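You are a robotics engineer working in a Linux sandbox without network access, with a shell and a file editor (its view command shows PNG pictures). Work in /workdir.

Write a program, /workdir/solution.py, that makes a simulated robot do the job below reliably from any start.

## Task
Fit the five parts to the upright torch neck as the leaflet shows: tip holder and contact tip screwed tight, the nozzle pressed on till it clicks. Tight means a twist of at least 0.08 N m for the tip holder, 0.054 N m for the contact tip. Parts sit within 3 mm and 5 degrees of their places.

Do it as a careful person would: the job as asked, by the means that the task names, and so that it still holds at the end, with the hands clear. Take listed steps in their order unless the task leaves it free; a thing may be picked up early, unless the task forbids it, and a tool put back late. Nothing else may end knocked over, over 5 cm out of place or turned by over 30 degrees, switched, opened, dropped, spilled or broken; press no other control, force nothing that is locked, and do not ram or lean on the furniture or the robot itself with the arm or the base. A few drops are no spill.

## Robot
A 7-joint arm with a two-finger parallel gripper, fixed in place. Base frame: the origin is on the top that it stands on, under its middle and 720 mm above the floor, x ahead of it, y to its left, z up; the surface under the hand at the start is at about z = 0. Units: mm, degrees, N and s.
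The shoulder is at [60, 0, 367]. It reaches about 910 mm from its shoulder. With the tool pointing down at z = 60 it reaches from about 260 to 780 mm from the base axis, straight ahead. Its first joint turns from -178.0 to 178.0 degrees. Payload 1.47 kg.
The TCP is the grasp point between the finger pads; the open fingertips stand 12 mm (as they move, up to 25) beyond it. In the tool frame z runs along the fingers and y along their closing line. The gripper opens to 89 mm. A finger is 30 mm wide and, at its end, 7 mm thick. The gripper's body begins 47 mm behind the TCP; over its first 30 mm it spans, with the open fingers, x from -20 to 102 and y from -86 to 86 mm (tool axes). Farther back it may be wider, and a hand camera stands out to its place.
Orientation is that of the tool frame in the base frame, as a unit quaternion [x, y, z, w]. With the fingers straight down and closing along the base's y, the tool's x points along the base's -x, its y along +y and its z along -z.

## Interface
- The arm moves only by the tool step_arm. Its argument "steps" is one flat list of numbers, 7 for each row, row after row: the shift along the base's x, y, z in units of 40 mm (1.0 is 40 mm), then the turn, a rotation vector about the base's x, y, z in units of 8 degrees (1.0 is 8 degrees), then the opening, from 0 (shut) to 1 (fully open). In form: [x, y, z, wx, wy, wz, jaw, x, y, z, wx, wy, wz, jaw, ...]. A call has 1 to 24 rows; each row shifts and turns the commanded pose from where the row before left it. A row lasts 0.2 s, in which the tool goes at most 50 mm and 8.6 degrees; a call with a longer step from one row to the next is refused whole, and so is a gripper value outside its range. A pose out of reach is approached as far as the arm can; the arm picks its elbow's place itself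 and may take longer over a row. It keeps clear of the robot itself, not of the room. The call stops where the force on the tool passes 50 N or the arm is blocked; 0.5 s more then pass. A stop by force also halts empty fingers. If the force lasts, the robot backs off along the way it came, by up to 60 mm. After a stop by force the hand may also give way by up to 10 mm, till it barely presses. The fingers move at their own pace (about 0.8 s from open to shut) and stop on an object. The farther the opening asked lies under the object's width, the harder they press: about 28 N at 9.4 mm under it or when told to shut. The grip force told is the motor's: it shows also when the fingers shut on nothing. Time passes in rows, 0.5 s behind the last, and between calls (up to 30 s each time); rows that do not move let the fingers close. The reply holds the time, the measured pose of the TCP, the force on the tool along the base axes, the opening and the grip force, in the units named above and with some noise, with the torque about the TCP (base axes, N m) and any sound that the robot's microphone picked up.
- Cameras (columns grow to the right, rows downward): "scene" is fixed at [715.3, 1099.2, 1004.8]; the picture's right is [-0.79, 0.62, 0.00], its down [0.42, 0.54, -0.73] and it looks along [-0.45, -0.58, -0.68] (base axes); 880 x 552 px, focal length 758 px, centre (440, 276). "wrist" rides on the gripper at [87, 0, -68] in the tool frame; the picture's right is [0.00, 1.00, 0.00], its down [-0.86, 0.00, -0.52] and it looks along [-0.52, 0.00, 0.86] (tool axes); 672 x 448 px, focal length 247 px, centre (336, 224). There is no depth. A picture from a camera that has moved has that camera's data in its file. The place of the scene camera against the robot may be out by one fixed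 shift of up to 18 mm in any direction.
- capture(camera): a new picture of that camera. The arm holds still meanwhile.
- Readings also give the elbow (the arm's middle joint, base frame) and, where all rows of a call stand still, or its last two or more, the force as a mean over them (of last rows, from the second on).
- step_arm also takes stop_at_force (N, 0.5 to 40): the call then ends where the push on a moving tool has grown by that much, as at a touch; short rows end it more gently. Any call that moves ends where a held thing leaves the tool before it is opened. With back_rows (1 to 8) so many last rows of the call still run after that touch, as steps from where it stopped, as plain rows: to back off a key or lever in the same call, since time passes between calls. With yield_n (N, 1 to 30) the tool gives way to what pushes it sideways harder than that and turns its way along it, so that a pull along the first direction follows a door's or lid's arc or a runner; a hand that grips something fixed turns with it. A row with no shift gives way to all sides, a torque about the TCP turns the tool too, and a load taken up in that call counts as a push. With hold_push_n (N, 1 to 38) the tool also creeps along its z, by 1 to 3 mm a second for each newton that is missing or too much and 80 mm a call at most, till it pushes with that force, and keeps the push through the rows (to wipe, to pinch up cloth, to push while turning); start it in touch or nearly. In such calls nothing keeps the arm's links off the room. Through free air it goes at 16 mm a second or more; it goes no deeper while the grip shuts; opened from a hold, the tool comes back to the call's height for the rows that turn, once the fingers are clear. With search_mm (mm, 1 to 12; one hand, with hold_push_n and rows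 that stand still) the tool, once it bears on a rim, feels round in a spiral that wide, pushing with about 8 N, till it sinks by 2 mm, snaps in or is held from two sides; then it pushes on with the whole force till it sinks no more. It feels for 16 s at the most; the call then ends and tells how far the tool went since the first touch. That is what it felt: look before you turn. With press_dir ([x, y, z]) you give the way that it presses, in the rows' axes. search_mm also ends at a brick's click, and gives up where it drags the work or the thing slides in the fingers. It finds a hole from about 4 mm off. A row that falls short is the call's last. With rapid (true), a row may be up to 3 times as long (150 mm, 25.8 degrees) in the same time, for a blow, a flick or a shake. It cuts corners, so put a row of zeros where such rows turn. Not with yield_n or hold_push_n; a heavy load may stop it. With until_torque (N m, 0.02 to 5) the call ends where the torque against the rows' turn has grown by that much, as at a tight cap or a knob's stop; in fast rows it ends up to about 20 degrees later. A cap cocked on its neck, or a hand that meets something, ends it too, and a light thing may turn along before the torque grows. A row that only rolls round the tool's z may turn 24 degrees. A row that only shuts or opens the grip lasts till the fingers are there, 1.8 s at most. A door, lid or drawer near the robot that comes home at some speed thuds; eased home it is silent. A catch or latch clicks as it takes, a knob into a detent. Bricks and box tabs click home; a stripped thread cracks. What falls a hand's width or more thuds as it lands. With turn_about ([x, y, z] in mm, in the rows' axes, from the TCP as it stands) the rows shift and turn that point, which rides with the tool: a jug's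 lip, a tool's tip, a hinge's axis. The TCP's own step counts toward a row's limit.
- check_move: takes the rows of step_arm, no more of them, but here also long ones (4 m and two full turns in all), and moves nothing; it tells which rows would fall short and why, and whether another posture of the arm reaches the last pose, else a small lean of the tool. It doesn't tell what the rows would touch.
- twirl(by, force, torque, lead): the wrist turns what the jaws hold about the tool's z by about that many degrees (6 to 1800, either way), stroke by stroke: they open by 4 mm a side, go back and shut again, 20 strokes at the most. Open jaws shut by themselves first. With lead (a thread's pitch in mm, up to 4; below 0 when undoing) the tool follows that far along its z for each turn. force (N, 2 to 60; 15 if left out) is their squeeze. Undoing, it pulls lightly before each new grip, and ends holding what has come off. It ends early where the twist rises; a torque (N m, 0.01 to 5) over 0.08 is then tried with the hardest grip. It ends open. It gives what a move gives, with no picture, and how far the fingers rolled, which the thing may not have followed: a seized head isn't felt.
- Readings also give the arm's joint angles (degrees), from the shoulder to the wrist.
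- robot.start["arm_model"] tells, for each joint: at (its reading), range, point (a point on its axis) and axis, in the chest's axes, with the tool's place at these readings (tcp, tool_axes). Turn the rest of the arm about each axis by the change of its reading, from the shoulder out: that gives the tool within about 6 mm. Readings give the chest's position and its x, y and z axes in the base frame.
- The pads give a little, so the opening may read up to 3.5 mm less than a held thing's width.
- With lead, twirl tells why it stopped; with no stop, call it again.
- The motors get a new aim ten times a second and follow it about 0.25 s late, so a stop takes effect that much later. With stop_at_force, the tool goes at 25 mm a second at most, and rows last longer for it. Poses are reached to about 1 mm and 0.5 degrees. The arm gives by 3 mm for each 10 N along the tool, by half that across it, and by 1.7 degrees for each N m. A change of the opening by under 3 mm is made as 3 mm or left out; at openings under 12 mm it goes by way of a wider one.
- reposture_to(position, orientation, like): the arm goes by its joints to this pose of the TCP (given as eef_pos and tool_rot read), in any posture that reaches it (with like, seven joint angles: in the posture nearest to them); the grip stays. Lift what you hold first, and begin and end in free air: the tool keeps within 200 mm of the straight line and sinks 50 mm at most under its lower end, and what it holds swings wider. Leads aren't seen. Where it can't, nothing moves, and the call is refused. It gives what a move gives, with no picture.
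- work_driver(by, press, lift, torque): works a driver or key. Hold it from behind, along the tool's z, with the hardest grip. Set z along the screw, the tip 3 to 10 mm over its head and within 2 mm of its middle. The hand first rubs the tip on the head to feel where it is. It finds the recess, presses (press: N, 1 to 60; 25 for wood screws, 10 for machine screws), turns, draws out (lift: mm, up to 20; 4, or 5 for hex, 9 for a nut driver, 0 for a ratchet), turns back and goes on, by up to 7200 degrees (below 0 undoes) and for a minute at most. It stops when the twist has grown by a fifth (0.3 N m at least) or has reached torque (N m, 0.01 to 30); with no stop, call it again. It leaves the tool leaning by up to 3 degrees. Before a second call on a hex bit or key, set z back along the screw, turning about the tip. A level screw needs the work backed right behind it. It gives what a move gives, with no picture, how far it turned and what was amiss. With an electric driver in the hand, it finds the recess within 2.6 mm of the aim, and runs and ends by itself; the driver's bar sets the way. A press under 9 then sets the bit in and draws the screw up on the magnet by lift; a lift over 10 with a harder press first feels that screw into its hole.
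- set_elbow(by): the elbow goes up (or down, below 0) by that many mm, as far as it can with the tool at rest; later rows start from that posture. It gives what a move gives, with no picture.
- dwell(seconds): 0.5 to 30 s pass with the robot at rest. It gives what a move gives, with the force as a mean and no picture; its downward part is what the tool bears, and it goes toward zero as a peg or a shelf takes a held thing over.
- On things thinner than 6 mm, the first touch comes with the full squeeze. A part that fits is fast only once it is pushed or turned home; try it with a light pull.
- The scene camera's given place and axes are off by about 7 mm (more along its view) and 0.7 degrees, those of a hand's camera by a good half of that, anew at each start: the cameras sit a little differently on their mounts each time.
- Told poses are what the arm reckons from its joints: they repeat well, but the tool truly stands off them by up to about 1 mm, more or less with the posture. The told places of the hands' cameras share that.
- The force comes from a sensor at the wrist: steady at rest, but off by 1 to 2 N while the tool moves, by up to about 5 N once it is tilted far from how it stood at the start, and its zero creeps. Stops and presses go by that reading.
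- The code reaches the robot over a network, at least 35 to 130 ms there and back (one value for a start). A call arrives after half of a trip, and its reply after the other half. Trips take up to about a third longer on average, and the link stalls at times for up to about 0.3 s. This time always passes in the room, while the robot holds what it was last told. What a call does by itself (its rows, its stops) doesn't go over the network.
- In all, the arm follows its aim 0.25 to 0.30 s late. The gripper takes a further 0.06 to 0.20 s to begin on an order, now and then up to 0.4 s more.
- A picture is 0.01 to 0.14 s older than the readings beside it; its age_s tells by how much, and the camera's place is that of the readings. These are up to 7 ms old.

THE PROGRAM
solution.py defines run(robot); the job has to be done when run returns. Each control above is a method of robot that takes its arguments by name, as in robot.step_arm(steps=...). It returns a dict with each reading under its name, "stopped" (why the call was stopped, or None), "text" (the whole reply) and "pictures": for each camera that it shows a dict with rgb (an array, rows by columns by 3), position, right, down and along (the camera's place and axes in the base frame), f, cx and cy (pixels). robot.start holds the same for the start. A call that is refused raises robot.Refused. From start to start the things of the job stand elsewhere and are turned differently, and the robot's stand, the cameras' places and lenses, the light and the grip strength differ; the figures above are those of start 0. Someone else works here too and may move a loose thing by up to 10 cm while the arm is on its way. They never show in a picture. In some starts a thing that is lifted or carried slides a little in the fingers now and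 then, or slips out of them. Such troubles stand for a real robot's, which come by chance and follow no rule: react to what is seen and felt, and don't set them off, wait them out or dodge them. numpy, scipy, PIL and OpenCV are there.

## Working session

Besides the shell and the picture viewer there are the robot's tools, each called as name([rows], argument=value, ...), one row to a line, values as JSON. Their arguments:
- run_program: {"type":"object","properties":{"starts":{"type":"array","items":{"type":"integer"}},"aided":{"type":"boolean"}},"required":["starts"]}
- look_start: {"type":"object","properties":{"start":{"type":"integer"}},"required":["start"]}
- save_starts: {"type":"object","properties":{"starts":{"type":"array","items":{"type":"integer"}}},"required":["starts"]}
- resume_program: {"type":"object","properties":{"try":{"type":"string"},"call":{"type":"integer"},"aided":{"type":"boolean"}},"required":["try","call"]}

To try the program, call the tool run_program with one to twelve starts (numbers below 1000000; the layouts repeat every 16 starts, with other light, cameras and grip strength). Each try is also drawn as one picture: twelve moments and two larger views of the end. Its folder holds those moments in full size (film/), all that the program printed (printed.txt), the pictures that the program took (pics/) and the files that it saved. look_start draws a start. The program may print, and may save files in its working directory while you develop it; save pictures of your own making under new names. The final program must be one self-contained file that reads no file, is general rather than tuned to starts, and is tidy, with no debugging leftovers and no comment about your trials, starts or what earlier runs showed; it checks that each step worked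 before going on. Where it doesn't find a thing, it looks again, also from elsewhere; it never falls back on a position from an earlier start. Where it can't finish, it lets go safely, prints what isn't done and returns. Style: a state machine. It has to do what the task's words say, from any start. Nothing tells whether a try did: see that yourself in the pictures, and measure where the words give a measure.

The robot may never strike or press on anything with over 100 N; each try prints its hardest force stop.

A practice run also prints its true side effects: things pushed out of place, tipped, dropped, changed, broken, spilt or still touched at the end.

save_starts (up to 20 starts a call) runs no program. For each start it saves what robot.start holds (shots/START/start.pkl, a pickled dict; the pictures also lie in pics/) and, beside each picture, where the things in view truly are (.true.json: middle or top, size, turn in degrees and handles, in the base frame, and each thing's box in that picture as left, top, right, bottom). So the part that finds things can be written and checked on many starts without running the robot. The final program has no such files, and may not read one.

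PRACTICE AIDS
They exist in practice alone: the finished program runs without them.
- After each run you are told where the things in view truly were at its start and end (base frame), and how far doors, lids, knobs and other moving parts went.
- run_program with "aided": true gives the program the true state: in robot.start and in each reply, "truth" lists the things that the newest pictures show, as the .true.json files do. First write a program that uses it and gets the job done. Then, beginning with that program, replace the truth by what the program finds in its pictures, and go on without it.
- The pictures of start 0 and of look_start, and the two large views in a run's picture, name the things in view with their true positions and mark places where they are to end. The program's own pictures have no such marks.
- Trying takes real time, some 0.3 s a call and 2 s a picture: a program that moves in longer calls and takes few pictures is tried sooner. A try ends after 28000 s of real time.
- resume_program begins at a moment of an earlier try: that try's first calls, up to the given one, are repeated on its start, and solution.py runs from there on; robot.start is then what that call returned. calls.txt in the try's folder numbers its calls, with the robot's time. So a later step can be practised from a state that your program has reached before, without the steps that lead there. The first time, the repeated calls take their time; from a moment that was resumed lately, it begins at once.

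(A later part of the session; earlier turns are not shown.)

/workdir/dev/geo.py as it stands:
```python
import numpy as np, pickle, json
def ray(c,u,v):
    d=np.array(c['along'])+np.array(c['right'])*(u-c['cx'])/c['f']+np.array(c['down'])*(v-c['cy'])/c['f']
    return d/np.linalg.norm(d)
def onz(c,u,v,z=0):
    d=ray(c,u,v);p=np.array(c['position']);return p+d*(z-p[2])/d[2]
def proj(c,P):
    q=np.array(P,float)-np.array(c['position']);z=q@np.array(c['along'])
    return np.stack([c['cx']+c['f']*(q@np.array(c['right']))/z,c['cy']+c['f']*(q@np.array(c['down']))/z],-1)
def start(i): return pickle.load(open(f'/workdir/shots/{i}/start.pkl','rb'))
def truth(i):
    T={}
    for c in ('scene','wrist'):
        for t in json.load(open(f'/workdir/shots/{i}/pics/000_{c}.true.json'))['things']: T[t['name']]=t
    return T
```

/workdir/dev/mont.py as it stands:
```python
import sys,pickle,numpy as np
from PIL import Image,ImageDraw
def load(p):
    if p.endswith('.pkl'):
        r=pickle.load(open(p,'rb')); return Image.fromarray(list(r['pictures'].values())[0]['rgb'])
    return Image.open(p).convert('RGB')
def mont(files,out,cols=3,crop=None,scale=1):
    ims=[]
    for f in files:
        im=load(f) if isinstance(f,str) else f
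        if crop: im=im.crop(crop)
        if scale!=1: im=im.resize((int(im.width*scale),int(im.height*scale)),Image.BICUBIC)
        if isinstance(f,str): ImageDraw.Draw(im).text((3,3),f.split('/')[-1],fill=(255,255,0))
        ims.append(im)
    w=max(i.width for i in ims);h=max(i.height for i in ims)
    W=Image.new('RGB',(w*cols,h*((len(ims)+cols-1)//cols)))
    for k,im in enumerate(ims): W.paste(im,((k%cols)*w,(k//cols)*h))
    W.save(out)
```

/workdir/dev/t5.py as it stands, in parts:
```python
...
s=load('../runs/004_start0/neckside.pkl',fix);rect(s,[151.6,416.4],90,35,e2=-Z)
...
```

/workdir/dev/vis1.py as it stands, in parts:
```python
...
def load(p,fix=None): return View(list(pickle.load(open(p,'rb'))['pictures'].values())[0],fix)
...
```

View /workdir/pics/m16.png

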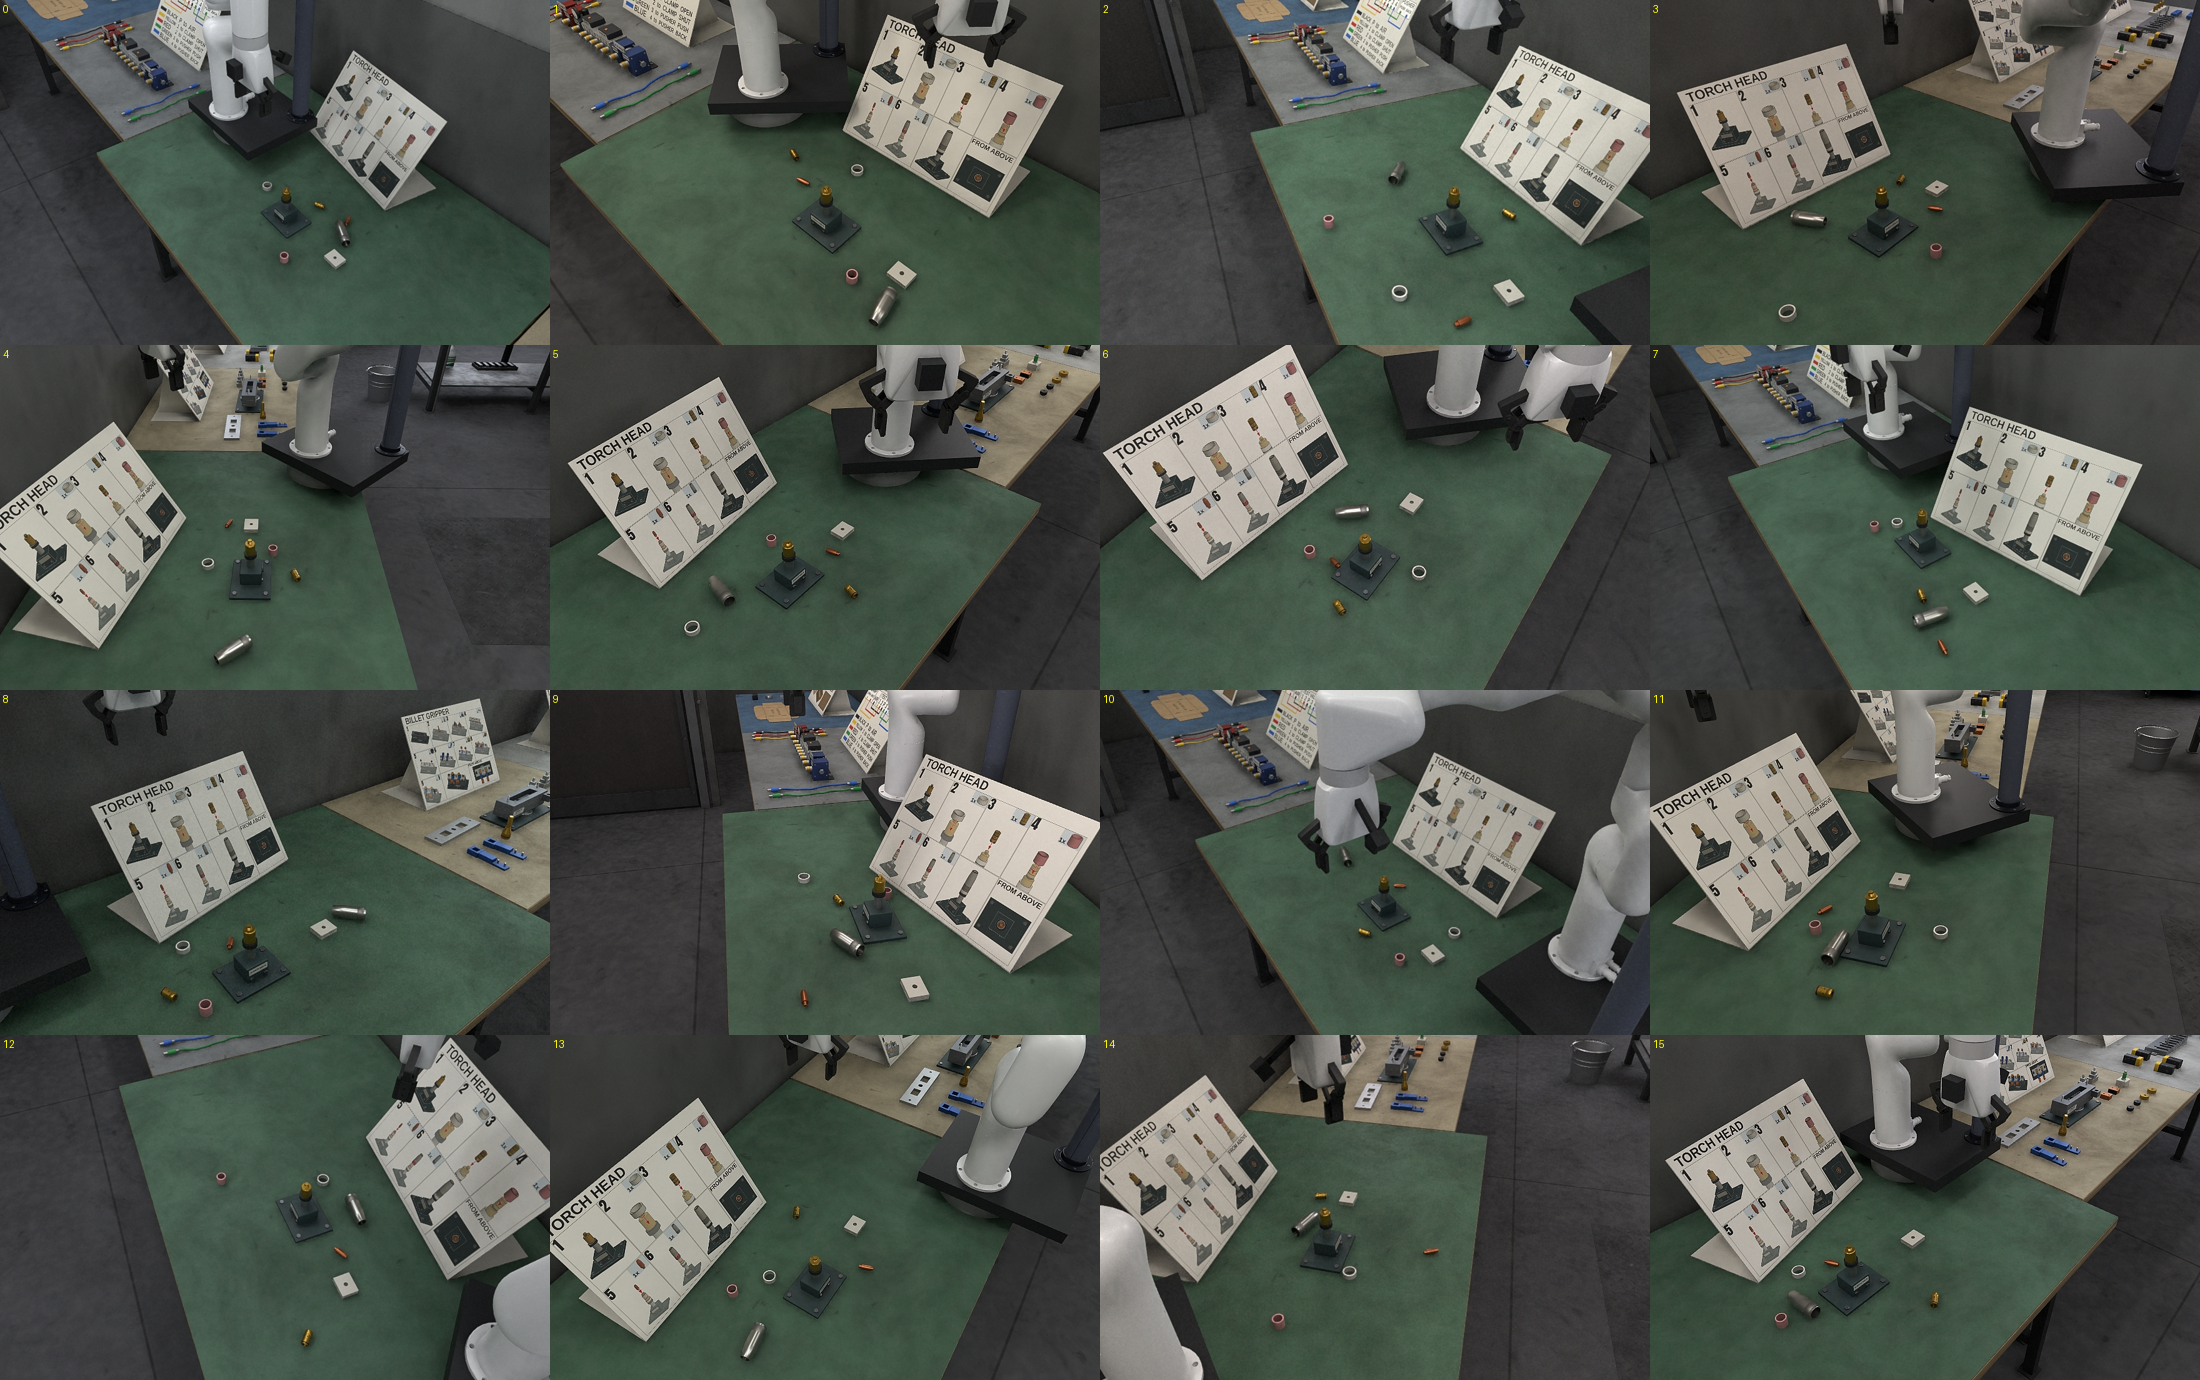

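```bash
cd /workdir; cat > dev/u1.py <<'E'
import sys;sys.path.insert(0,'dev')
from geo import *;from vis1 import *
import glob
for i in range(16):
    T=truth(i);s=start(i);p=s['pictures']['wrist'];R=Rot.from_quat(s['tool_rot']).as_matrix()
    C=np.array([p['right'],p['down'],p['along']]).T
    print(i,[t['size'] for k,t in T.items()][:5],np.array(p['position'])-s['eef_pos']-R@[87,0,-68],(R.T@C).ravel().round(3)[[0,1,2,3,6]],p['f'],p['cx'],p['cy'],p['rgb'].shape)
print(p)
for f in sorted(glob.glob('runs/005_start0/*.pkl'))+sorted(glob.glob('runs/007_start0/[0-9]*.pkl')):
    r=pickle.load(open(f,'rb'))
    if 'wrist' not in r['pictures']:continue
    p=r['pictures']['wrist'];s=r['state'];R=Rot.from_quat(s['tool_rot']).as_matrix();C=np.array([p['right'],p['down'],p['along']]).T
    print(f[10:],s['eef_pos'],np.array(p['position'])-s['eef_pos']-R@[87,0,-68],(R.T@C).ravel().round(4)[[0,1,2,5,6]]*100,np.round(s['joint angles']))
E
python dev/u1.py; cat dev/t5.py | head -40; cat runs/007_start0/pics/*.json | head -30
```

```text
0 [[28.0, 28.0, 12.0], [22.0, 22.0, 20.0], [16.0, 16.0, 28.0], [12.0, 12.0, 33.0], [28.0, 28.0, 72.0]] [0.1  1.33 0.  ] [ 0.   -0.86 -0.52  1.    0.  ] 247.1 336.0 224.0 (448, 672, 3)
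1 [[28.0, 28.0, 12.0], [22.0, 22.0, 20.0], [16.0, 16.0, 28.0], [12.0, 12.0, 33.0], [28.0, 28.0, 72.0]] [ 1.16  1.43 -0.07] [-0.   -0.85 -0.52  1.    0.  ] 247.1 336.0 224.0 (448, 672, 3)
2 [[28.0, 28.0, 12.0], [22.0, 22.0, 20.0], [16.0, 16.0, 28.0], [12.0, 12.0, 33.0], [28.0, 28.0, 72.0]] [ 0.1 -1.1 -0.1] [ 0.   -0.86 -0.52  1.   -0.  ] 247.1 336.0 224.0 (448, 672, 3)
3 [[28.0, 28.0, 12.0], [22.0, 22.0, 20.0], [16.0, 16.0, 28.0], [12.0, 12.0, 33.0], [28.0, 28.0, 72.0]] [1.2  1.37 0.  ] [ 0.   -0.86 -0.52  1.    0.  ] 247.1 336.0 224.0 (448, 672, 3)
4 [[28.0, 28.0, 12.0], [22.0, 22.0, 20.0], [16.0, 16.0, 28.0], [12.0, 12.0, 33.0], [28.0, 28.0, 72.0]] [ 1.24 -1.83 -0.43] [-0.   -0.86 -0.52  1.    0.  ] 247.1 336.0 224.0 (448, 672, 3)
5 [[28.0, 28.0, 12.0], [22.0, 22.0, 20.0], [16.0, 16.0, 28.0], [12.0, 12.0, 33.0], [28.0, 28.0, 72.0]] [ 2.5   0.54 -0.3 ] [-0.   -0.86 -0.52  1.   -0.  ] 247.1 336.0 224.0 (448, 672, 3)
6 [[28.0, 28.0, 12.0], [22.0, 22.0, 20.0], [16.0, 16.0, 28.0], [12.0, 12.0, 33.0], [28.0, 28.0, 72.0]] [1.1  2.13 0.1 ] [ 0.   -0.86 -0.52  1.   -0.  ] 247.1 336.0 224.0 (448, 672, 3)
7 [[28.0, 28.0, 12.0], [22.0, 22.0, 20.0], [16.0, 16.0, 28.0], [12.0, 12.0, 33.0], [28.0, 28.0, 72.0]] [-0.8  1.  -0.3] [-0.   -0.86 -0.52  1.    0.  ] 247.1 336.0 224.0 (448, 672, 3)
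8 [[28.0, 28.0, 12.0], [22.0, 22.0, 20.0], [16.0, 16.0, 28.0], [12.0, 12.0, 33.0], [28.0, 28.0, 72.0]] [ 2.2 -0.9 -0.3] [-0.   -0.86 -0.52  1.   -0.  ] 247.1 336.0 224.0 (448, 672, 3)
9 [[28.0, 28.0, 12.0], [22.0, 22.0, 20.0], [16.0, 16.0, 28.0], [12.0, 12.0, 33.0], [28.0, 28.0, 72.0]] [ 2.   0.4 -0.3] [ 0.   -0.86 -0.52  1.    0.  ] 247.1 336.0 224.0 (448, 672, 3)
10 [[28.0, 28.0, 12.0], [22.0, 22.0, 20.0], [16.0, 16.0, 28.0], [12.0, 12.0, 33.0], [28.0, 28.0, 72.0]] [-1.1  1.2 -0.3] [-0.   -0.86 -0.52  1.   -0.  ] 247.1 336.0 224.0 (448, 672, 3)
11 [[28.0, 28.0, 12.0], [22.0, 22.0, 20.0], [16.0, 16.0, 28.0], [12.0, 12.0, 33.0], [28.0, 28.0, 72.0]] [-0.86  0.53  0.27] [ 0.   -0.86 -0.52  1.   -0.  ] 247.1 336.0 224.0 (448, 672, 3)
12 [[28.0, 28.0, 12.0], [22.0, 22.0, 20.0], [16.0, 16.0, 28.0], [12.0, 12.0, 33.0], [28.0, 28.0, 72.0]] [ 2.1  0.1 -0.1] [ 0.   -0.86 -0.52  1.    0.  ] 247.1 336.0 224.0 (448, 672, 3)
13 [[28.0, 28.0, 12.0], [22.0, 22.0, 20.0], [16.0, 16.0, 28.0], [12.0, 12.0, 33.0], [28.0, 28.0, 72.0]] [ 0.9   1.36 -0.2 ] [-0.   -0.86 -0.52  1.   -0.  ] 247.1 336.0 224.0 (448, 672, 3)
14 [[28.0, 28.0, 12.0], [22.0, 22.0, 20.0], [16.0, 16.0, 28.0], [12.0, 12.0, 33.0], [28.0, 28.0, 72.0]] [2.1 0.6 0.1] [-0.   -0.86 -0.52  1.   -0.  ] 247.1 336.0 224.0 (448, 672, 3)
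15 [[28.0, 28.0, 12.0], [22.0, 22.0, 20.0], [16.0, 16.0, 28.0], [12.0, 12.0, 33.0], [28.0, 28.0, 72.0]] [ 1.1 -1.5  0.1] [ 0.   -0.86 -0.52  1.    0.  ] 247.1 336.0 224.0 (448, 672, 3)
{'position': array([128.4, 348.3, 381.9]), 'right': array([-0.,  1., -0.]), 'down': array([0.86, 0.  , 0.52]), 'along': array([ 0.52, -0.  , -0.86]), 'f': 247.1, 'cx': 336.0, 'cy': 224.0, 'age_s': 0.049, 'rgb': array([[[ 33,  31,  32],
        [ 34,  32,  32],
        [ 34,  32,  32],
        ...,
        [ 54,  50,  50],
        [ 56,  52,  51],
        [ 58,  53,  53]],

       [[ 35,  33,  33],
        [ 33,  31,  31],
        [ 33,  32,  32],
        ...,
        [ 54,  51,  51],
        [ 54,  50,  50],
        [ 34,  30,  29]],

       [[ 35,  32,  32],
        [ 34,  32,  33],
        [ 34,  33,  33],
        ...,
        [ 52,  49,  49],
        [ 53,  49,  48],
        [ 54,  50,  49]],

       ...,

       [[180, 171, 161],
        [ 87,  78,  71],
        [ 39,  32,  26],
        ...,
        [  5,   5,   5],
        [  6,   6,   5],
        [ 14,  13,  13]],

       [[161, 153, 146],
        [ 56,  51,  45],
        [ 26,  22,  18],
        ...,
        [ 26,  26,  26],
        [  3,   3,   3],
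        [  4,   5,   4]],

       [[ 88,  81,  78],
        [ 18,  12,  10],
        [ 33,  29,  27],
        ...,
        [ 39,  39,  39],
        [ 40,  40,  41],
        [  3,   3,   3]]], shape=(448, 672, 3), dtype=uint8)}
tart0/cal150_-135.pkl [155.4, 421.3, 149.7] [-0.45  1.93 -0.07] [  0.05 -85.62 -51.65   0.24  -0.25] [ 80.  11.  -3. 137.   1.  32. 134.]
tart0/cal150_-45.pkl [155.3, 421.3, 149.9] [-0.62  1.11 -0.27] [  0.04 -85.54 -51.78  -0.06   0.1 ] [ 76.  11.   2. 137.  -1.  32.  46.]
tart0/cal150_135.pkl [155.0, 421.2, 149.9] [ 0.25  1.66 -0.19] [  0.25 -85.66 -51.6   -0.01   0.16] [  73.   11.    4.  137.   -1.   32. -134.]
tart0/cal150_45.pkl [155.0, 421.2, 149.6] [ 0.08  1.09 -0.32] [  0.14 -85.57 -51.75  -0.17   0.29] [ 76.  11.   1. 137.  -0.  32. -45.]
tart0/cal260_-135.pkl [155.1, 420.8, 260.2] [-0.24  1.88 -0.38] [  0.2  -85.66 -51.6    0.19  -0.1 ] [ 67.  -2.  10. 131.   1.  51. 134.]
tart0/cal260_-45.pkl [154.8, 420.9, 259.8] [-0.41  1.24 -0.52] [  0.22 -85.48 -51.89  -0.04   0.18] [ 67.  -2.  10. 131.   0.  51.  45.]
tart0/cal260_135.pkl [154.3, 421.1, 260.1] [ 0.81  1.48 -0.27] [  0.25 -85.68 -51.55   0.27  -0.16] [  67.   -2.   10.  131.    0.   51. -135.]
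tart0/cal260_45.pkl [154.4, 421.0, 260.2] [ 0.48  1.14 -0.35] [  0.16 -85.56 -51.77  -0.15   0.28] [ 67.  -2.  10. 131.   0.  51. -45.]
tart0/diff1.pkl [244.8, 523.1, 44.8] [-0.4   1.53 -0.1 ] [  0.08 -85.49 -51.88   0.1   -0.06] [ 70.  43.   1. 107.  -1.  31.  71.]
tart0/hold1.pkl [49.5, 441.6, 45.0] [0.25 1.22 0.04] [  0.11 -85.61 -51.68  -0.2    0.29] [ 90.  30.   2. 133.  -2.  17. -10.]
tart0/leaf1.pkl [0.1, 389.7, 199.4] [-0.53  1.31  0.24] [  0.13 -85.58 -51.72   0.21  -0.17] [ 81.  -2.   6. 145.  47.  43.  60.]
tart0/leaf2.pkl [-60.1, 389.7, 199.5] [-0.34  1.71  0.03] [  0.14 -85.51 -51.87   0.16  -0.11] [ 86.  -2.  12. 146.  51.  38.  65.]
tart0/leaf3.pkl [-40.0, 480.2, 199.8] [-0.47  1.31  0.24] [  0.02 -85.49 -51.87   0.1   -0.11] [ 87.  13.   5. 128.  44.  42.  68.]
tart0/noz1.pkl [72.1, 556.9, 59.6] [-0.28  1.6   0.01] [ -0.05 -85.53 -51.82   0.12  -0.18] [ 89.  41.   0. 107.   0.  32. 116.]
tart0/noz2.pkl [71.8, 556.6, 59.6] [-0.35  1.21 -0.05] [  0.07 -85.52 -51.82   0.07  -0.03] [ 87.  41.   2. 106.  -2.  33.  28.]
tart0/ring1.pkl [119.2, 284.5, 64.2] [-0.8   1.43 -0.  ] [  0.07 -85.5  -51.87   0.09  -0.06] [ 77.  11.   1. 164.  -1.   5.  79.]
tart0/tip1.pkl [24.4, 531.9, 40.1] [ 0.12  0.7  -0.1 ] [  0.23 -85.6  -51.7    0.04   0.1 ] [ 92.  41.   2. 112.  -3.  27. -20.]
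tart0/tip2.pkl [24.9, 531.5, 70.3] [ 0.15  1.69 -0.36] [  0.08 -85.66 -51.6   -0.03   0.08] [  91.   36.    3.  113.   -3.   30. -110.]
tart0/01_ring.pkl [211.0, 292.6, 75.8] [-0.67  0.98 -0.1 ] [  0.15 -85.53 -51.83   0.06   0.01] [ 62.  12.   0. 157.  -1.  11.   3.]
tart0/02_neck.pkl [151.4, 416.6, 189.7] [-0.47  1.08  0.1 ] [  0.16 -85.53 -51.82   0.06   0.03] [ 66.   5.  11. 137.  -2.  39.  19.]
tart0/03_ringon.pkl [151.7, 416.0, 137.3] [-0.47  0.98 -0.2 ] [  0.18 -85.52 -51.83   0.08   0.01] [ 71.  12.   6. 138.  -3.  30.  20.]
tart0/04_ringdone.pkl [151.2, 416.1, 200.0] [-0.37  1.48  0.  ] [  0.14 -85.57 -51.75   0.03   0.05] [ 70.   3.   8. 136.  -1.  40.  18.]
tart0/05_diff.pkl [244.4, 524.4, 75.3] [-0.47  1.28 -0.2 ] [  0.2  -85.51 -51.84   0.1   -0.01] [ 68.  39.   3. 107.  -4.  34.  13.]
tart0/06_neck.pkl [151.1, 416.2, 195.2] [-0.47  1.28 -0.1 ] [  0.16 -85.5  -51.87   0.07   0.02] [ 69.   4.   9. 136.  -1.  40.  18.]
tart0/07_diffon.pkl [151.3, 417.2, 169.6] [-0.27  0.88 -0.2 ] [  0.18 -85.51 -51.85   0.08   0.02] [ 68.   8.   9. 137.  -2.  35.  19.]
tart0/08_diffdone.pkl [151.8, 415.7, 199.9] [-0.67  1.18  0.3 ] [  0.11 -85.55 -51.77   0.04   0.02] [ 68.   3.  10. 136.  -1.  40.  18.]
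tart0/09_tip.pkl [18.2, 529.8, 69.8] [-0.58  1.33 -0.4 ] [  0.12 -85.49 -51.87   0.12  -0.08] [ 93.  36.   2. 113.  -2.  31.  70.]
tart0/10_tip.pkl [300.3, 420.2, 70.6] [-0.13  1.16 -0.5 ] [  0.14 -85.58 -51.73  -0.1    0.19] [ 58.  30.   2. 125.  -3.  25. -68.]
tart0/11_tip.pkl [307.5, 412.0, 39.9] [-0.08  1.48 -0.28] [ -0.14 -85.57 -51.75  -0.15   0.1 ] [  31.   52.    3.  111.   75.   69. -162.]
tart0/12_held.pkl [307.4, 412.1, 85.0] [-0.08  1.68 -0.38] [ -0.14 -85.58 -51.71  -0.14   0.07] [  32.   44.    2.  116.   75.   70. -159.]
tart0/13_stood.pkl [287.8, 434.2, 33.7] [ 0.19  1.01 -0.18] [  0.11 -85.64 -51.65  -0.01   0.08] [ 68.  42.   0. 110. -30.  42. -38.]
tart0/14_released.pkl [287.8, 434.2, 33.6] [ 0.19  0.91 -0.08] [  0.11 -85.64 -51.64  -0.02   0.08] [ 68.  42.   0. 110. -30.  42. -38.]
tart0/15_tip.pkl [300.6, 420.2, 80.2] [-0.22  0.95 -0.51] [  0.1  -85.47 -51.9   -0.11   0.18] [ 60.  29.   0. 125.  -1.  26.   1.]
tart0/16_over.pkl [151.3, 416.0, 195.3] [-0.16  1.31 -0.01] [  0.12 -85.6  -51.69   0.06  -0.01] [ 68.   4.  10. 136.  -1.  40.  19.]
tart0/17_inholder.pkl [151.6, 416.4, 174.1] [-0.27  0.86 -0.08] [  0.1  -85.57 -51.75  -0.14   0.24] [ 67.   7.  10. 137.  -2.  36.  20.]
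tart0/18_tw1.pkl [152.3, 414.9, 171.1] [ 0.07  1.54 -0.04] [  0.1  -85.62 -51.68   0.23  -0.21] [ 59.   8.  19. 137.  -4.  37. 161.]
tart0/19_done.pkl [151.8, 415.1, 211.3] [-0.03  1.84 -0.04] [  0.08 -85.58 -51.72   0.22  -0.2 ] [ 58.   2.  19. 135.  -1.  44. 159.]
tart0/20_noz.pkl [73.3, 561.8, 69.7] [0.03 1.13 0.01] [  0.19 -85.54 -51.79   0.02   0.09] [ 88.  40.   1. 106.  -1.  34.  27.]
tart0/21_noz.pkl [299.9, 419.4, 69.7] [-0.1   1.33  0.03] [  0.19 -85.54 -51.8   -0.08   0.22] [ 58.  30.   2. 125.  -2.  25. -69.]
tart0/22_noz.pkl [309.5, 409.9, 41.5] [-0.22  1.65 -0.54] [ -0.02 -85.55 -51.79  -0.17   0.18] [  34.   47.    3.  115.   74.   61. -159.]
tart0/23_held.pkl [309.5, 409.6, 86.3] [-0.13  1.49 -0.17] [  0.05 -85.66 -51.61  -0.12   0.16] [  34.   40.    2.  119.   73.   63. -155.]
tart0/24_stood.pkl [291.1, 431.5, 54.8] [0.74 0.98 0.07] [  0.08 -85.68 -51.57  -0.01   0.05] [ 71.  42.   0. 106. -33.  54. -34.]
tart0/25_released.pkl [291.9, 429.5, 54.6] [-0.01  1.27  0.35] [  0.22 -85.58 -51.74   0.15  -0.04] [ 71.  42.   0. 107. -33.  53. -34.]
tart0/26_noz.pkl [299.9, 420.3, 115.2] [-0.42  1.27 -0.04] [  0.11 -85.52 -51.82   0.09  -0.03] [ 59.  23.   2. 126.  -1.  31.   1.]
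tart0/27_over.pkl [152.0, 416.2, 230.1] [-0.14  1.03 -0.05] [ -0.09 -85.57 -51.76  -0.16   0.13] [ 67.  -0.  10. 135.   0.  46.  17.]
tart0/28_on.pkl [151.9, 416.4, 175.6] [-0.22  1.27 -0.24] [  0.13 -85.53 -51.81   0.11  -0.05] [ 67.   6.  11. 137.  -2.  36.  19.]
tart0/29_pressed.pkl [153.5, 421.3, 170.4] [-0.15  1.07 -0.27] [  0.12 -85.55 -51.79  -0.04   0.12] [ 67.   8.  11. 137.  -3.  35.  20.]
tart0/30_end.pkl [151.6, 415.8, 227.2] [-0.43  1.14  0.07] [  0.17 -85.56 -51.79  -0.02   0.12] [ 66.   0.  12. 135.  -0.  45.  18.]
from vis1 import *
from mont import mont,Image
d='../runs/005_start0/'
fix=np.array([-1.9,-1.3,-0.75,0.02,0.46,-0.42])
V=[load(d+f'cal{h}_{k}.pkl',fix) for h in (260,150) for k in (-135,-45,45,135)]+[load(d+n+'.pkl',fix) for n in ('tip1','noz1','noz2','diff1','ring1','hold1','tip2')]
ims=[]
def draw(views,E,res):
    k=0
    for v,e in zip(views,E):
        c=e.mean(0).astype(int);h=int(max(40,np.ptp(e,axis=0).max()/2+8));z=200/h
        im=cv2.resize(cv2.getRectSubPix(v.rgb,(2*h,2*h),(c[0]-.5,c[1]-.5)),(400,400),interpolation=cv2.INTER_CUBIC).clip(0,255).astype(np.uint8)
        for q,r in zip(e,res[k:]): cv2.circle(im,tuple(np.round((q-c+h+.5)*z-.5).astype(int).tolist()),1,(0,255,255) if abs(r)<.2 else (255,0,0) if r>0 else (0,0,255),-1)
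        k+=len(e);ims.append(Image.fromarray(im))
Z=np.array([0,0,1.])
def U(a):return np.array([np.cos(np.radians(a)),np.sin(np.radians(a)),0])
def go(name,model,x,S):
    t=time.time();x,E,res=refine(model,np.array(x,float),S);print(name,x,np.median(abs(res)),time.time()-t);draw(S,E,res)
neck=lambda x:([(x[2],x[3]),(x[4]-1,x[3]),(x[4],x[3]-1),(x[4]+.01,x[5]),(x[6]-1.5,x[5]),(x[6],x[5]-1)],np.r_[x[:2],0],Z)
go('neck',neck,[151.6,416.4,85,11,110,4.7,121],V[4:8])
go('neck',neck,[151.6,416.4,85,11,110,4.7,121],[load('../runs/004_start0/neckside.pkl',fix)])
cyl=lambda x:([(0,x[2]),(x[3],x[2])],np.r_[x[:2],0],Z)
go('ring',cyl,[118.8,286.8,14,12],[V[12],V[5]])
go('diff',cyl,[244.8,525,11,20],[V[11],V[7]])
go('tip',lambda x:([(0,x[4]),(x[5],x[4]),(x[5]+.01,x[6]),(x[7],x[6]),(x[8],x[9])],x[:3],U(x[3])),[39.4,540,6,205.6,3.5,6.4,6,23,33,3.5],[V[8],V[14]])
go('noz',lambda x:([(0,x[4]-1),(1,x[4]),(x[5],x[4]),(x[6],x[7])],x[:3],U(x[3])),[79,596,14,243.5,14,45,72,11],[V[9],V[10]])
go('hold',lambda x:([(0,x[4]-.5),(.5,x[4]),(x[5]-.5,x[4]),(x[5],x[4]-.5)],x[:3],U(x[3])),[43,456.4,8,293,8,28],[V[13],load('../runs/004_start0/holder.pkl',fix)])
mont(ims,'/tmp/a.png',5)
# rectified views for inner sizes
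ims=[]
def rect(v,C,z,h,e1=np.array([1.,0,0]),e2=np.array([0,1.,0])):
    g=np.linspace(-h,h,500);X,Y=np.meshgrid(g,g);P=np.r_[C,z]+X[...,None]*e1+Y[...,None]*e2
    uv=v.project(P).astype(np.float32);im=np.clip(cv2.remap(v.rgb,uv[...,0],uv[...,1],cv2.INTER_CUBIC)*1.4,0,255).astype(np.uint8)
    st=5 if h<40 else 10
    for k in np.arange(-(h//st)*st,h+1,st):
        i=int(round((k+h)/(2*h)*499));im[i,::5]=(255,255,0) if k==0 else (255,0,0);im[::5,i]=(255,255,0) if k==0 else (255,0,0)
    ims.append(Image.fromarray(im))
rect(V[12],[118.8,286.8],12,16);rect(V[11],[244.8,525],20,16)
b=load('../runs/004_start0/block.pkl',fix)
for z in (10,):rect(b,[142,608],z,32);rect(V[5],[142,608],z,32);rect(V[4],[142,608],z,32)
rect(V[6],[151.6,416.4],6,70);rect(V[4],[151.6,416.4],42,35)
{"position": [253.7, 369.0, 143.7], "right": [0.8676, -0.4972, -0.0001], "down": [-0.4252, -0.7421, 0.5182], "along": [-0.2578, -0.4496, -0.8553], "f": 247.1, "cx": 336.0, "cy": 224.0, "age_s": 0.129}{"position": [194.3, 493.1, 257.8], "right": [0.8677, -0.4971, -0.0003], "down": [-0.4251, -0.7422, 0.5182], "along": [-0.2578, -0.4495, -0.8552], "f": 247.1, "cx": 336.0, "cy": 224.0, "age_s": 0.115}{"position": [194.6, 492.4, 205.1], "right": [0.8678, -0.4969, -0.0001], "down": [-0.4249, -0.7422, 0.5184], "along": [-0.2577, -0.4497, -0.8552], "f": 247.1, "cx": 336.0, "cy": 224.0, "age_s": 0.128}{"position": [194.2, 493.0, 268.0], "right": [0.8676, -0.4973, -0.0005], "down": [-0.4253, -0.7425, 0.5174], "along": [-0.2577, -0.4488, -0.8557], "f": 247.1, "cx": 336.0, "cy": 224.0, "age_s": 0.111}{"position": [287.3, 601.1, 143.1], "right": [0.8679, -0.4967, 0.0001], "down": [-0.4248, -0.7421, 0.5184], "along": [-0.2575, -0.4499, -0.8551], "f": 247.1, "cx": 336.0, "cy": 224.0, "age_s": 0.122}{"position": [194.0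, 492.9, 263.1], "right": [0.8677, -0.4971, -0.0002], "down": [-0.4249, -0.7419, 0.5187], "along": [-0.258, -0.45, -0.855], "f": 247.1, "cx": 336.0, "cy": 224.0, "age_s": 0.118}{"position": [194.4, 493.5, 237.4], "right": [0.8678, -0.4969, -0.0002], "down": [-0.4248, -0.7421, 0.5185], "along": [-0.2578, -0.4499, -0.855], "f": 247.1, "cx": 336.0, "cy": 224.0, "age_s": 0.128}{"position": [194.5, 492.3, 268.2], "right": [0.8675, -0.4975, -0.0002], "down": [-0.4255, -0.7422, 0.5178], "along": [-0.2577, -0.449, -0.8555], "f": 247.1, "cx": 336.0, "cy": 224.0, "age_s": 0.105}{"position": [95.9, 569.1, 137.4], "right": [0.4375, -0.8992, 0.0008], "down": [-0.769, -0.3736, 0.5188], "along": [-0.4662, -0.2275, -0.8549], "f": 247.1, "cx": 336.0, "cy": 224.0, "age_s": 0.108}{"position": [243.3, 487.2, 138.1], "right": [0.7559, 0.6547, -0.0019], "down": [0.561, -0.6463, 0.5173], "along": [0.3374, -0.3921, -0.8558], "f": 247.1, "cx": 336.0, "cy": 224.0, "age_s": 0.106}{"position": [715.3, 1099.2, 1004.8], "right": [-0.7874, 0.6165, 0.0], "down": [0.4209, 0.5376, -0.7307], "along": [-0.4504, -0.5753, -0.6827], "f": 758.3, "cx": 440.0, "cy": 276.0, "age_s": 0.125}{"position": [327.3, 390.6, 145.8], "right": [0.7561, 0.6544, -0.0023], "down": [0.5233, -0.6067, -0.5984], "along": [-0.3929, 0.4513, -0.8012], "f": 247.1, "cx": 336.0, "cy": 224.0, "age_s": 0.115}{"position": [327.2, 390.9, 190.8], "right": [0.7563, 0.6542, -0.0022], "down": [0.523, -0.6066, -0.5987], "along": [-0.3931, 0.4516, -0.8009], "f": 247.1, "cx": 336.0, "cy": 224.0, "age_s": 0.099}{"position": [218.4, 515.3, 64.1], "right": [0.7543, 0.6565, -0.0014], "down": [0.3958, -0.4529, 0.7989], "along": [0.5239, -0.6032, -0.6014], "f": 247.1, "cx": 336.0, "cy": 224.0, "age_s": 0.107}{"position": [218.4, 515.2, 64.1], "right": [0.7543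, 0.6565, -0.0014], "down": [0.3958, -0.4529, 0.7989], "along": [0.5238, -0.6032, -0.6015], "f": 247.1, "cx": 336.0, "cy": 224.0, "age_s": 0.099}{"position": [343.7, 496.4, 147.9], "right": [0.8657, -0.5006, 0.0019], "down": [-0.4294, -0.7405, 0.5169], "along": [-0.2574, -0.4483, -0.8561], "f": 247.1, "cx": 336.0, "cy": 224.0, "age_s": 0.105}{"position": [194.7, 492.7, 263.2], "right": [0.8658, -0.5005, 0.0018], "down": [-0.4289, -0.7402, 0.5178], "along": [-0.2578, -0.449, -0.8555], "f": 247.1, "cx": 336.0, "cy": 224.0, "age_s": 0.108}{"position": [194.7, 492.7, 242.0], "right": [0.8657, -0.5006, 0.0021], "down": [-0.4293, -0.7401, 0.5177], "along": [-0.2575, -0.4491, -0.8556], "f": 247.1, "cx": 336.0, "cy": 224.0, "age_s": 0.126}{"position": [166.8, 331.4, 240.0], "right": [-0.9866, -0.1631, 0.0087], "down": [-0.1361, 0.8509, 0.5075], "along": [-0.0901, 0.4995, -0.8616], "f": 247.1, "cx": 336.0, "cy": 224.0, "age_s": 0.126}{"position": [166.2, 331.9, 280.2], "right": [-0.9866, -0.1629, 0.0086], "down": [-0.136, 0.8506, 0.5079], "along": [-0.0901, 0.4999, -0.8614], "f": 247.1, "cx": 336.0, "cy": 224.0, "age_s": 0.115}{"position": [114.1, 639.7, 137.8], "right": [0.8847, -0.4662, -0.0026], "down": [-0.3978, -0.7579, 0.5171], "along": [-0.243, -0.4564, -0.8559], "f": 247.1, "cx": 336.0, "cy": 224.0, "age_s": 0.117}{"position": [242.7, 486.3, 137.8], "right": [0.7538, 0.6571, -0.0004], "down": [0.5625, -0.645, 0.5173], "along": [0.3397, -0.3901, -0.8558], "f": 247.1, "cx": 336.0, "cy": 224.0, "age_s": 0.106}{"position": [715.3, 1099.2, 1004.8], "right": [-0.7874, 0.6165, 0.0], "down": [0.4209, 0.5376, -0.7307], "along": [-0.4504, -0.5753, -0.6827], "f": 758.3, "cx": 440.0, "cy": 276.0, "age_s": 0.099}{"position": [319.5, 400.0, 150.3], "right": [0.7576, 0.6527, -0.0031], "down":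 [0.5707, -0.6647, -0.4822], "along": [-0.3168, 0.3634, -0.8761], "f": 247.1, "cx": 336.0, "cy": 224.0, "age_s": 0.099}{"position": [319.5, 399.8, 195.5], "right": [0.7571, 0.6532, -0.0033], "down": [0.5712, -0.6644, -0.482], "along": [-0.317, 0.363, -0.8762], "f": 247.1, "cx": 336.0, "cy": 224.0, "age_s": 0.122}{"position": [220.5, 515.5, 69.4], "right": [0.7583, 0.6519, 0.0006], "down": [0.3108, -0.3622, 0.8787], "along": [0.573, -0.6662, -0.4772], "f": 247.1, "cx": 336.0, "cy": 224.0, "age_s": 0.105}{"position": [220.8, 513.8, 70.6], "right": [0.7582, 0.652, -0.0013], "down": [0.3168, -0.3667, 0.8747], "along": [0.5699, -0.6637, -0.4846], "f": 247.1, "cx": 336.0, "cy": 224.0, "age_s": 0.1}{"position": [342.8, 496.8, 183.4], "right": [0.8674, -0.4975, -0.0004], "down": [-0.4261, -0.7431, 0.516], "along": [-0.2569, -0.4474, -0.8566], "f": 247.1, "cx": 336.0, "cy": 224.0, "age_s": 0.113}{"position": [194.9, 492.7, 298.2], "right": [0.8678, -0.4969, -0.0003], "down": [-0.4255, -0.7434, 0.516], "along": [-0.2567, -0.4477, -0.8566], "f": 247.1, "cx": 336.0, "cy": 224.0, "age_s": 0.112}{"position": [195.0, 492.9, 243.6], "right": [0.8676, -0.4974, -0.0002], "down": [-0.426, -0.7433, 0.5158], "along": [-0.2567, -0.4474, -0.8567], "f": 247.1, "cx": 336.0, "cy": 224.0, "age_s": 0.115}{"position": [195.9, 497.0, 239.5], "right": [0.8675, -0.4975, 0.0034], "down": [-0.4311, -0.7483, 0.5043], "along": [-0.2483, -0.4389, -0.8635], "f": 247.1, "cx": 336.0, "cy": 224.0, "age_s": 0.11}{"position": [194.4, 492.6, 295.1], "right": [0.8677, -0.497, 0.0023], "down": [-0.4258, -0.7409, 0.5195], "along": [-0.2566, -0.4518, -0.8545], "f": 247.1, "cx": 336.0, "cy": 224.0, "age_s": 0.12}
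```

```bash
cd /workdir; tail -60 runs/006_start0/solution.py | sed -n '/^def run/,$p'; echo ------; sed -n '/^def run/,$p' runs/007_start0/solution.py; echo -----; cut -c1-330 runs/006_start0/printed.txt | tail -32; cat runs/006_start0/calls.txt | tail -12 | cut -c1-200
```

```text
def run(robot):
    a=A(robot)
    a.swing([119,287,150],tool(200));a.move([119,287,75],jaw=45,hold=2)
    o=standing(look(a,'ring'),'ring',[119,287])
    a.move(o+[0,0,27],v=20,hold=1);a.show();grip(a)
    a.move(o+[0,0,160],hold=1);inhand(a,'ring',[0,0,27],[0,0,-1])
    a.move(N+[0,0,160],hold=1);look(a,'over');a.move(N+[0,0,142],v=10,hold=1);a.show()
    touch(a,N+[0,0,125]);touch(a,N+[0,0,110]);look(a,'ringon')
    a.move(jaw=42);a.move(hold=1);a.show();a.move(N+[0,0,170]);look(a,'ringdone')
    a.move([49,442,170],tool(293));a.move([49,442,70],jaw=34,hold=2)
    o,az=lying(look(a,'hold'),'hold',[43,456],293)
    a.move(o+U(az)*14+[0,0,19],tool(az),v=20,hold=1);a.show();grip(a)
    a.move(a.p+[0,0,140],hold=1);a.show()
    S=np.array([280,400,0.]);a.move(S+[0,0,167],tool(311));a.move(S+[0,0,32],hold=1);touch(a,S+[0,0,24],v=.7)
    a.move(jaw=40);a.move(hold=1);a.move(S+[0,0,70],hold=2)
    o,az=lying(look(a,'hold'),'hold',S-U(311)*14,311)
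    R=tool(az,60);C=o+U(az)*18;C[2]=1.5;P=C+15*R[:,0]-25*R[:,2]
    a.swing(P+[0,0,60],R);a.move(P+[0,0,15],hold=2);o2,az2=lying(look(a,'hold'),'hold',o,az)
    touch(a,P,v=2);a.move(hold=1);look(a,'pre');grip(a);ot=R.T@(o-P);ut=R.T@U(az)
    a.move(P+[0,0,60],hold=1);inhand(a,'hold',ot,ut)
    R2=tool(az,-30);P2=S-R2@ot
    a.swing(P2+[0,0,50],R2);a.move(P2+[0,0,6],hold=2);inhand(a,'hold',ot,ut)
    touch(a,P2-[0,0,3],v=.5);a.move(hold=2);a.show();look(a,'stood')
    a.move(jaw=40);a.move(hold=1);a.show();look(a,'released');a.move(a.p+[0,0,50])
    a.swing(S+[0,0,70],tool(260));a.move(hold=2);o=standing(look(a,'hold'),'hold',S)
    a.move(o+[0,0,35],v=20,hold=1);grip(a);a.move(o+[0,0,170],hold=1);inhand(a,'hold',[0,0,35],[0,0,-1])
    a.move(N+[0,0,170],hold=1);look(a,'over');a.move(N+[0,0,160],v=10,hold=1);a.show()
    touch(a,N+[0,0,143],v=.5);a.move(hold=2);a.show();look(a,'onstud')
    call(a,'twirl',by=720,force=20,torque=.12,lead=1.5);look(a,'tw1')
    call(a,'twirl',by=1440,force=20,torque=.12,lead=1.5);look(a,'tw2')
    a.jaw=40/89;a.move(a.p+[0,0,30],hold=1);look(a,'done')
------
def run(robot):
    a=A(robot) if 'eef_pos' in robot.start else None
    a.move(N+[0,0,200]);S=np.array([300,420,0.])
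    a.swing([211,293,200],tool(240));a.move([211,293,75],jaw=45,hold=2)
    o=standing(look(a,'ring'),'ring',[211,293])
    a.move(o+[0,0,27],v=20,hold=1);a.show();grip(a)
    a.move(o+[0,0,190],hold=1)
    a.move(N+[0,0,190],hold=1);neckfit(a,139);a.move(N+[0,0,142],v=10,hold=1);a.show()
    touch(a,N+[0,0,110],5);look(a,'ringon')
    a.move(jaw=42);a.move(hold=1);a.show();a.move(N+[0,0,200]);look(a,'ringdone')
    a.move([245,524,200]);a.move([245,524,75],hold=2)
    o=standing(look(a,'diff'),'diff',[245,524])
    a.move(o+[0,0,30],v=20,hold=1);a.show();grip(a)
    a.move(o+[0,0,195],hold=1)
    a.move(N+[0,0,195],hold=1);neckfit(a,139);a.move(N+[0,0,173],v=10,hold=1);a.show()
    touch(a,N+[0,0,138],5);look(a,'diffon')
    a.move(jaw=36);a.move(hold=1);a.show();a.move(N+[0,0,200]);look(a,'diffdone')
    o,az=relocate(a,'tip',np.array([39.6,540.5,6]),205.8,24,S,24,0)
    standup(a,'tip',o,az,68,18,S,30)
    a.swing(S+[0,0,80],tool(240));a.move(hold=2);o=standing(look(a,'tip'),'tip',S)
    a.move(o+[0,0,36],v=20,hold=1);grip(a);a.move(o+[0,0,195],hold=1)
    a.move(N+[0,0,195],hold=1);look(a,'over');a.move(N+[0,0,179],v=10,hold=1);a.show()
    touch(a,N+[0,0,166],v=.5);a.move(hold=2);a.show();look(a,'inholder')
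    call(a,'twirl',by=1440,force=20,torque=.08,lead=1.25);look(a,'tw1')
    a.jaw=40/89;a.move(a.p+[0,0,40],hold=1);look(a,'done')
    o,az=relocate(a,'noz',np.array([88,590,14]),242,32,S,44,0)
    standup(a,'noz',o,az,60,32,S,46)
    a.swing(S+[0,0,115],tool(240));a.move(hold=2);o=standing(look(a,'noz'),'noz',S)
    a.move(o+[0,0,45],v=20,hold=1);grip(a);a.move(o+[0,0,230],hold=1)
    a.move(N+[0,0,230],hold=1);look(a,'over');touch(a,N+[0,0,185],5,v=2);touch(a,N+[0,0,140],5,v=1);look(a,'on')
    for k in range(12):
        a.move(a.p-[0,0,1.5],hold=1);a.show('push')
        if a.last['ft_force'][2]>42 or 'click' in a.last['text']:break
    look(a,'pressed');a.move(jaw=46);a.move(hold=1);a.move(a.p+[0,0,70]);look(a,'end')
-----
 t 7.5 [181.4, 288.1, 26.6] e [ 0.14 -0.38 -0.4 ] [0.09 0.13 0.15] F [-0.1, 0.1, -0.3] M [0.0, -0.01, 0.0] w 45.1 0.2 [ 65  23   0 158  -6   0  52]  
grip t 10.1 [181.4, 288.1, 26.7] e [ 0.14 -0.38 -0.3 ] [0.09 0.13 0.15] F [0.2, 0.0, -0.2] M [0.01, 0.04, 0.01] w 0.0 21.9 [ 65  23   0 158  -6  -1  52]  ['mean force: [0.09, 0.0, -0.26]']
inhand ring [ 0.  0. 27.  0.] -> [ 1.56 -1.51 23.02 -0.99] res 0.12 48
 t 14.9 [152.1, 416.7, 143.9] e [0.4 0.3 1.9] [0.11 0.02 0.15] F [0.0, -1.4, 5.0] M [-0.11, 0.05, -0.01] w 0.0 22.0 [ 68  11   9 138  -3  31  60]  
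touch t 16.0 [152.0, 416.4, 144.0] e [0. 0. 0.] [0. 0. 0.] F [0.3, -0.3, 0.7] M [-0.06, 0.07, 0.0] w 0.0 22.3 [ 68  11   9 138  -3  31  60] stopped in row 2: the force on the tool changed by as much as was asked; the commanded pose now lies on the row's line, as far along as the tool got ["stopped in row 2: the force on the tool
touch t 17.1 [152.1, 416.6, 144.0] e [0. 0. 0.] [0. 0. 0.] F [0.5, 0.5, -0.1] M [-0.08, 0.09, 0.01] w 0.0 21.5 [ 68  11   9 138  -3  31  60] stopped in row 2: the force on the tool changed by as much as was asked; the commanded pose now lies on the row's line, as far along as the tool got ["stopped in row 2: the force on the too
 t 19.8 [151.8, 416.6, 144.2] e [-0.3  0.   0.2] [ 0.13 -0.09 -0.  ] F [0.1, -0.1, 0.1] M [0.0, 0.02, 0.0] w 42.0 0.1 [ 68  11   9 138  -3  31  60]  ['mean force: [0.17, -0.02, 0.09]']
fit hold [ 42.66 455.83 293.29] res 0.13
 t 27.2 [47.3, 442.1, 27.0] e [-0.9  -0.87  0.1 ] [-0.03 -0.25 -0.04] F [0.4, 0.2, 0.3] M [-0.02, 0.06, 0.01] w 33.9 0.0 [ 77  34  12 131 -24  17  -4]  
grip t 29.6 [47.1, 442.4, 27.1] e [-1.1  -0.57  0.2 ] [ 0.03 -0.16 -0.04] F [0.1, -0.1, 0.1] M [0.02, 0.02, 0.01] w 16.1 27.7 [ 77  34  12 131 -23  17  -4]  ['mean force: [0.18, -0.01, 0.02]']
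 t 31.2 [47.2, 441.7, 166.9] e [-1.   -1.27  0.  ] [ 0.03 -0.16 -0.04] F [0.3, 0.2, -0.6] M [-0.02, 0.05, 0.01] w 16.1 27.9 [ 66  11  25 134  -8  36 -16]  
touch t 37.6 [278.8, 399.2, 26.7] e [0. 0. 0.] [0. 0. 0.] F [0.0, 0.2, 0.4] M [-0.05, 0.03, 0.0] w 16.1 28.0 [ 51  35   8 129 -16  17 -58] stopped in row 10: the force on the tool changed by as much as was asked; the commanded pose now lies on the row's line, as far along as the tool got ["stopped in row 10: the force on the too
fit hold [266.88 407.98 311.09] res 0.12
swing [  36.   36.   -0.  125.   75.   64. -159.] t 44.4 [288.5, 383.6, 87.4] e [ 0.49 -0.15  0.41] [-0.16  0.08 -0.1 ] F [1.9, -0.8, 0.7] M [-0.06, 0.05, 0.12] w 39.9 0.0 [  34   36    2  125   74   62 -159]  
fit hold [266.84 407.41 310.69] res 0.14
touch t 48.4 [287.6, 383.9, 26.4] e [-0.41  0.15 -0.59] [-0.23  0.05  0.08] F [2.5, -0.4, 0.4] M [-0.06, 0.12, 0.21] w 39.9 0.2 [  33   47    3  120   76   60 -164]  
grip t 52.1 [287.6, 383.8, 26.5] e [-0.41  0.05 -0.49] [-0.23  0.05  0.08] F [2.5, -0.4, 0.3] M [-0.05, 0.12, 0.2] w 16.1 27.8 [  33   47    3  120   76   60 -164]  ['mean force: [2.6, -0.32, 0.44]']
inhand hold [ -0.46   0.    37.39 -30.  ] -> [ -2.68   0.36  39.02 -24.75] res 0.11 132
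swing [ 74.  35.  -0. 113. -32.  54. -34.] t 57.6 [267.1, 414.5, 81.6] e [-0.35  0.11 -0.55] [ 0.27 -0.06 -0.08] F [-0.5, 0.5, -0.3] M [-0.03, -0.04, 0.02] w 16.1 27.1 [ 72  35   1 113 -32  54 -33]  
inhand hold [ -0.46   0.    37.39 -30.  ] -> [ -3.53   0.84  39.49 -33.43] res 0.10 121
touch t 64.0 [267.4, 414.2, 30.0] e [0. 0. 0.] [0. 0. 0.] F [-0.6, 0.2, 0.2] M [-0.04, -0.08, 0.02] w 16.1 28.6 [ 73  42   0 111 -35  49 -30] stopped in row 18: the force on the tool changed by as much as was asked; the commanded pose now lies on the row's line, as far along as the tool got ["stopped in row 18: the force on the 
 t 65.3 [267.4, 414.2, 30.0] e [0. 0. 0.] [0. 0. 0.] F [-0.6, 0.0, 0.1] M [-0.03, -0.08, 0.03] w 16.1 28.0 [ 73  42   0 111 -34  49 -30]  ['mean force: [-0.65, 0.1, 0.12]']
 t 67.7 [267.4, 414.1, 29.9] e [ 0.  -0.1 -0.1] [0. 0. 0.] F [-0.6, 0.1, -0.1] M [-0.01, -0.07, 0.03] w 39.9 0.1 [ 73  42   0 111 -35  49 -30]  ['mean force: [-0.61, 0.15, -0.13]']
swing [ 61.  27.   0. 131.  -1.  22. -18.] t 70.4 [279.7, 400.3, 69.9] e [-0.3  0.3 -0.1] [-0.15  0.18  0.02] F [0.1, 0.1, -0.4] M [0.0, 0.04, 0.02] w 39.9 0.1 [ 60  27   1 131  -1  23 -18]  
fit hold [279.83 400.85] res 0.21
grip t 75.6 [279.9, 400.6, 34.8] e [ 0.07 -0.25 -0.2 ] [ 0.16 -0.01  0.1 ] F [-0.3, 0.5, -0.2] M [-0.08, -0.02, 0.0] w 15.7 28.4 [ 60  33   1 130  -2  18 -18]  ['mean force: [-0.15, 0.45, -0.2]']
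inhand hold [ 0.  0. 35.  0.] -> [ 3.49 -0.07 30.42  6.54] res 0.20 128
 t 80.4 [151.6, 416.6, 159.8] e [-0.1  0.2 -0.2] [ 0.16 -0.01  0.1 ] F [0.5, -0.2, -0.5] M [0.02, 0.07, 0.01] w 15.7 28.1 [ 67   9  10 138  -3  34   0]  
touch t 85.2 [152.1, 415.5, 150.5] e [0. 0. 0.] [0. 0. 0.] F [1.6, -1.1, -0.1] M [-0.05, 0.06, 0.0] w 15.7 28.3 [ 67  10  10 138  -3  32   0] stopped in row 21: the force on the tool changed by as much as was asked; the commanded pose now lies on the row's line, as far along as the tool got ["stopped in row 21: the force on the 
 t 86.4 [152.1, 415.5, 150.5] e [0. 0. 0.] [-0.09 -0.07 -0.  ] F [2.0, -1.3, -0.4] M [-0.07, 0.04, 0.02] w 15.7 27.5 [ 67  10  10 138  -3  32   0]  ['mean force: [1.97, -1.31, -0.21]']
twirl{'by': 720, 'force': 20, 'torque': 0.12, 'lead': 1.5} t 134.8 [151.9, 414.9, 147.0] e [0. 0. 0.] [0. 0. 0.] F [0.3, 0.4, -0.2] M [-0.06, 0.05, 0.0] w 24.8 0.0 [ 48  12  28 138 -11  32   6]  ['mean force: [0.3, 0.53, -0.11]', 'fingers rolled: 720.0', 'strokes: 6']
twirl{'by': 1440, 'force': 20, 'torque': 0.12, 'lead': 1.5} t 169.3 [152.1, 414.8, 145.4] e [0. 0. 0.] [0. 0. 0.] F [0.4, 0.3, -0.4] M [-0.06, 0.07, 0.01] w 24.8 0.0 [ 44  13  32 138 -13  32   3] the twist at the wrist rose to the torque asked for ['mean force: [0.27, 0.39, -0.39]', 'fingers rolled: 342.0', 'strokes: 5', 'stoppe
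61 79.2 s step_arm
62 79.3 s capture
63 80.4 s step_arm
64 85.2 s step_arm
65 86.4 s step_arm
66 86.5 s capture
67 134.8 s twirl
68 134.9 s capture
69 169.3 s twirl
70 169.4 s capture
71 170.5 s step_arm
72 170.6 s capture
```

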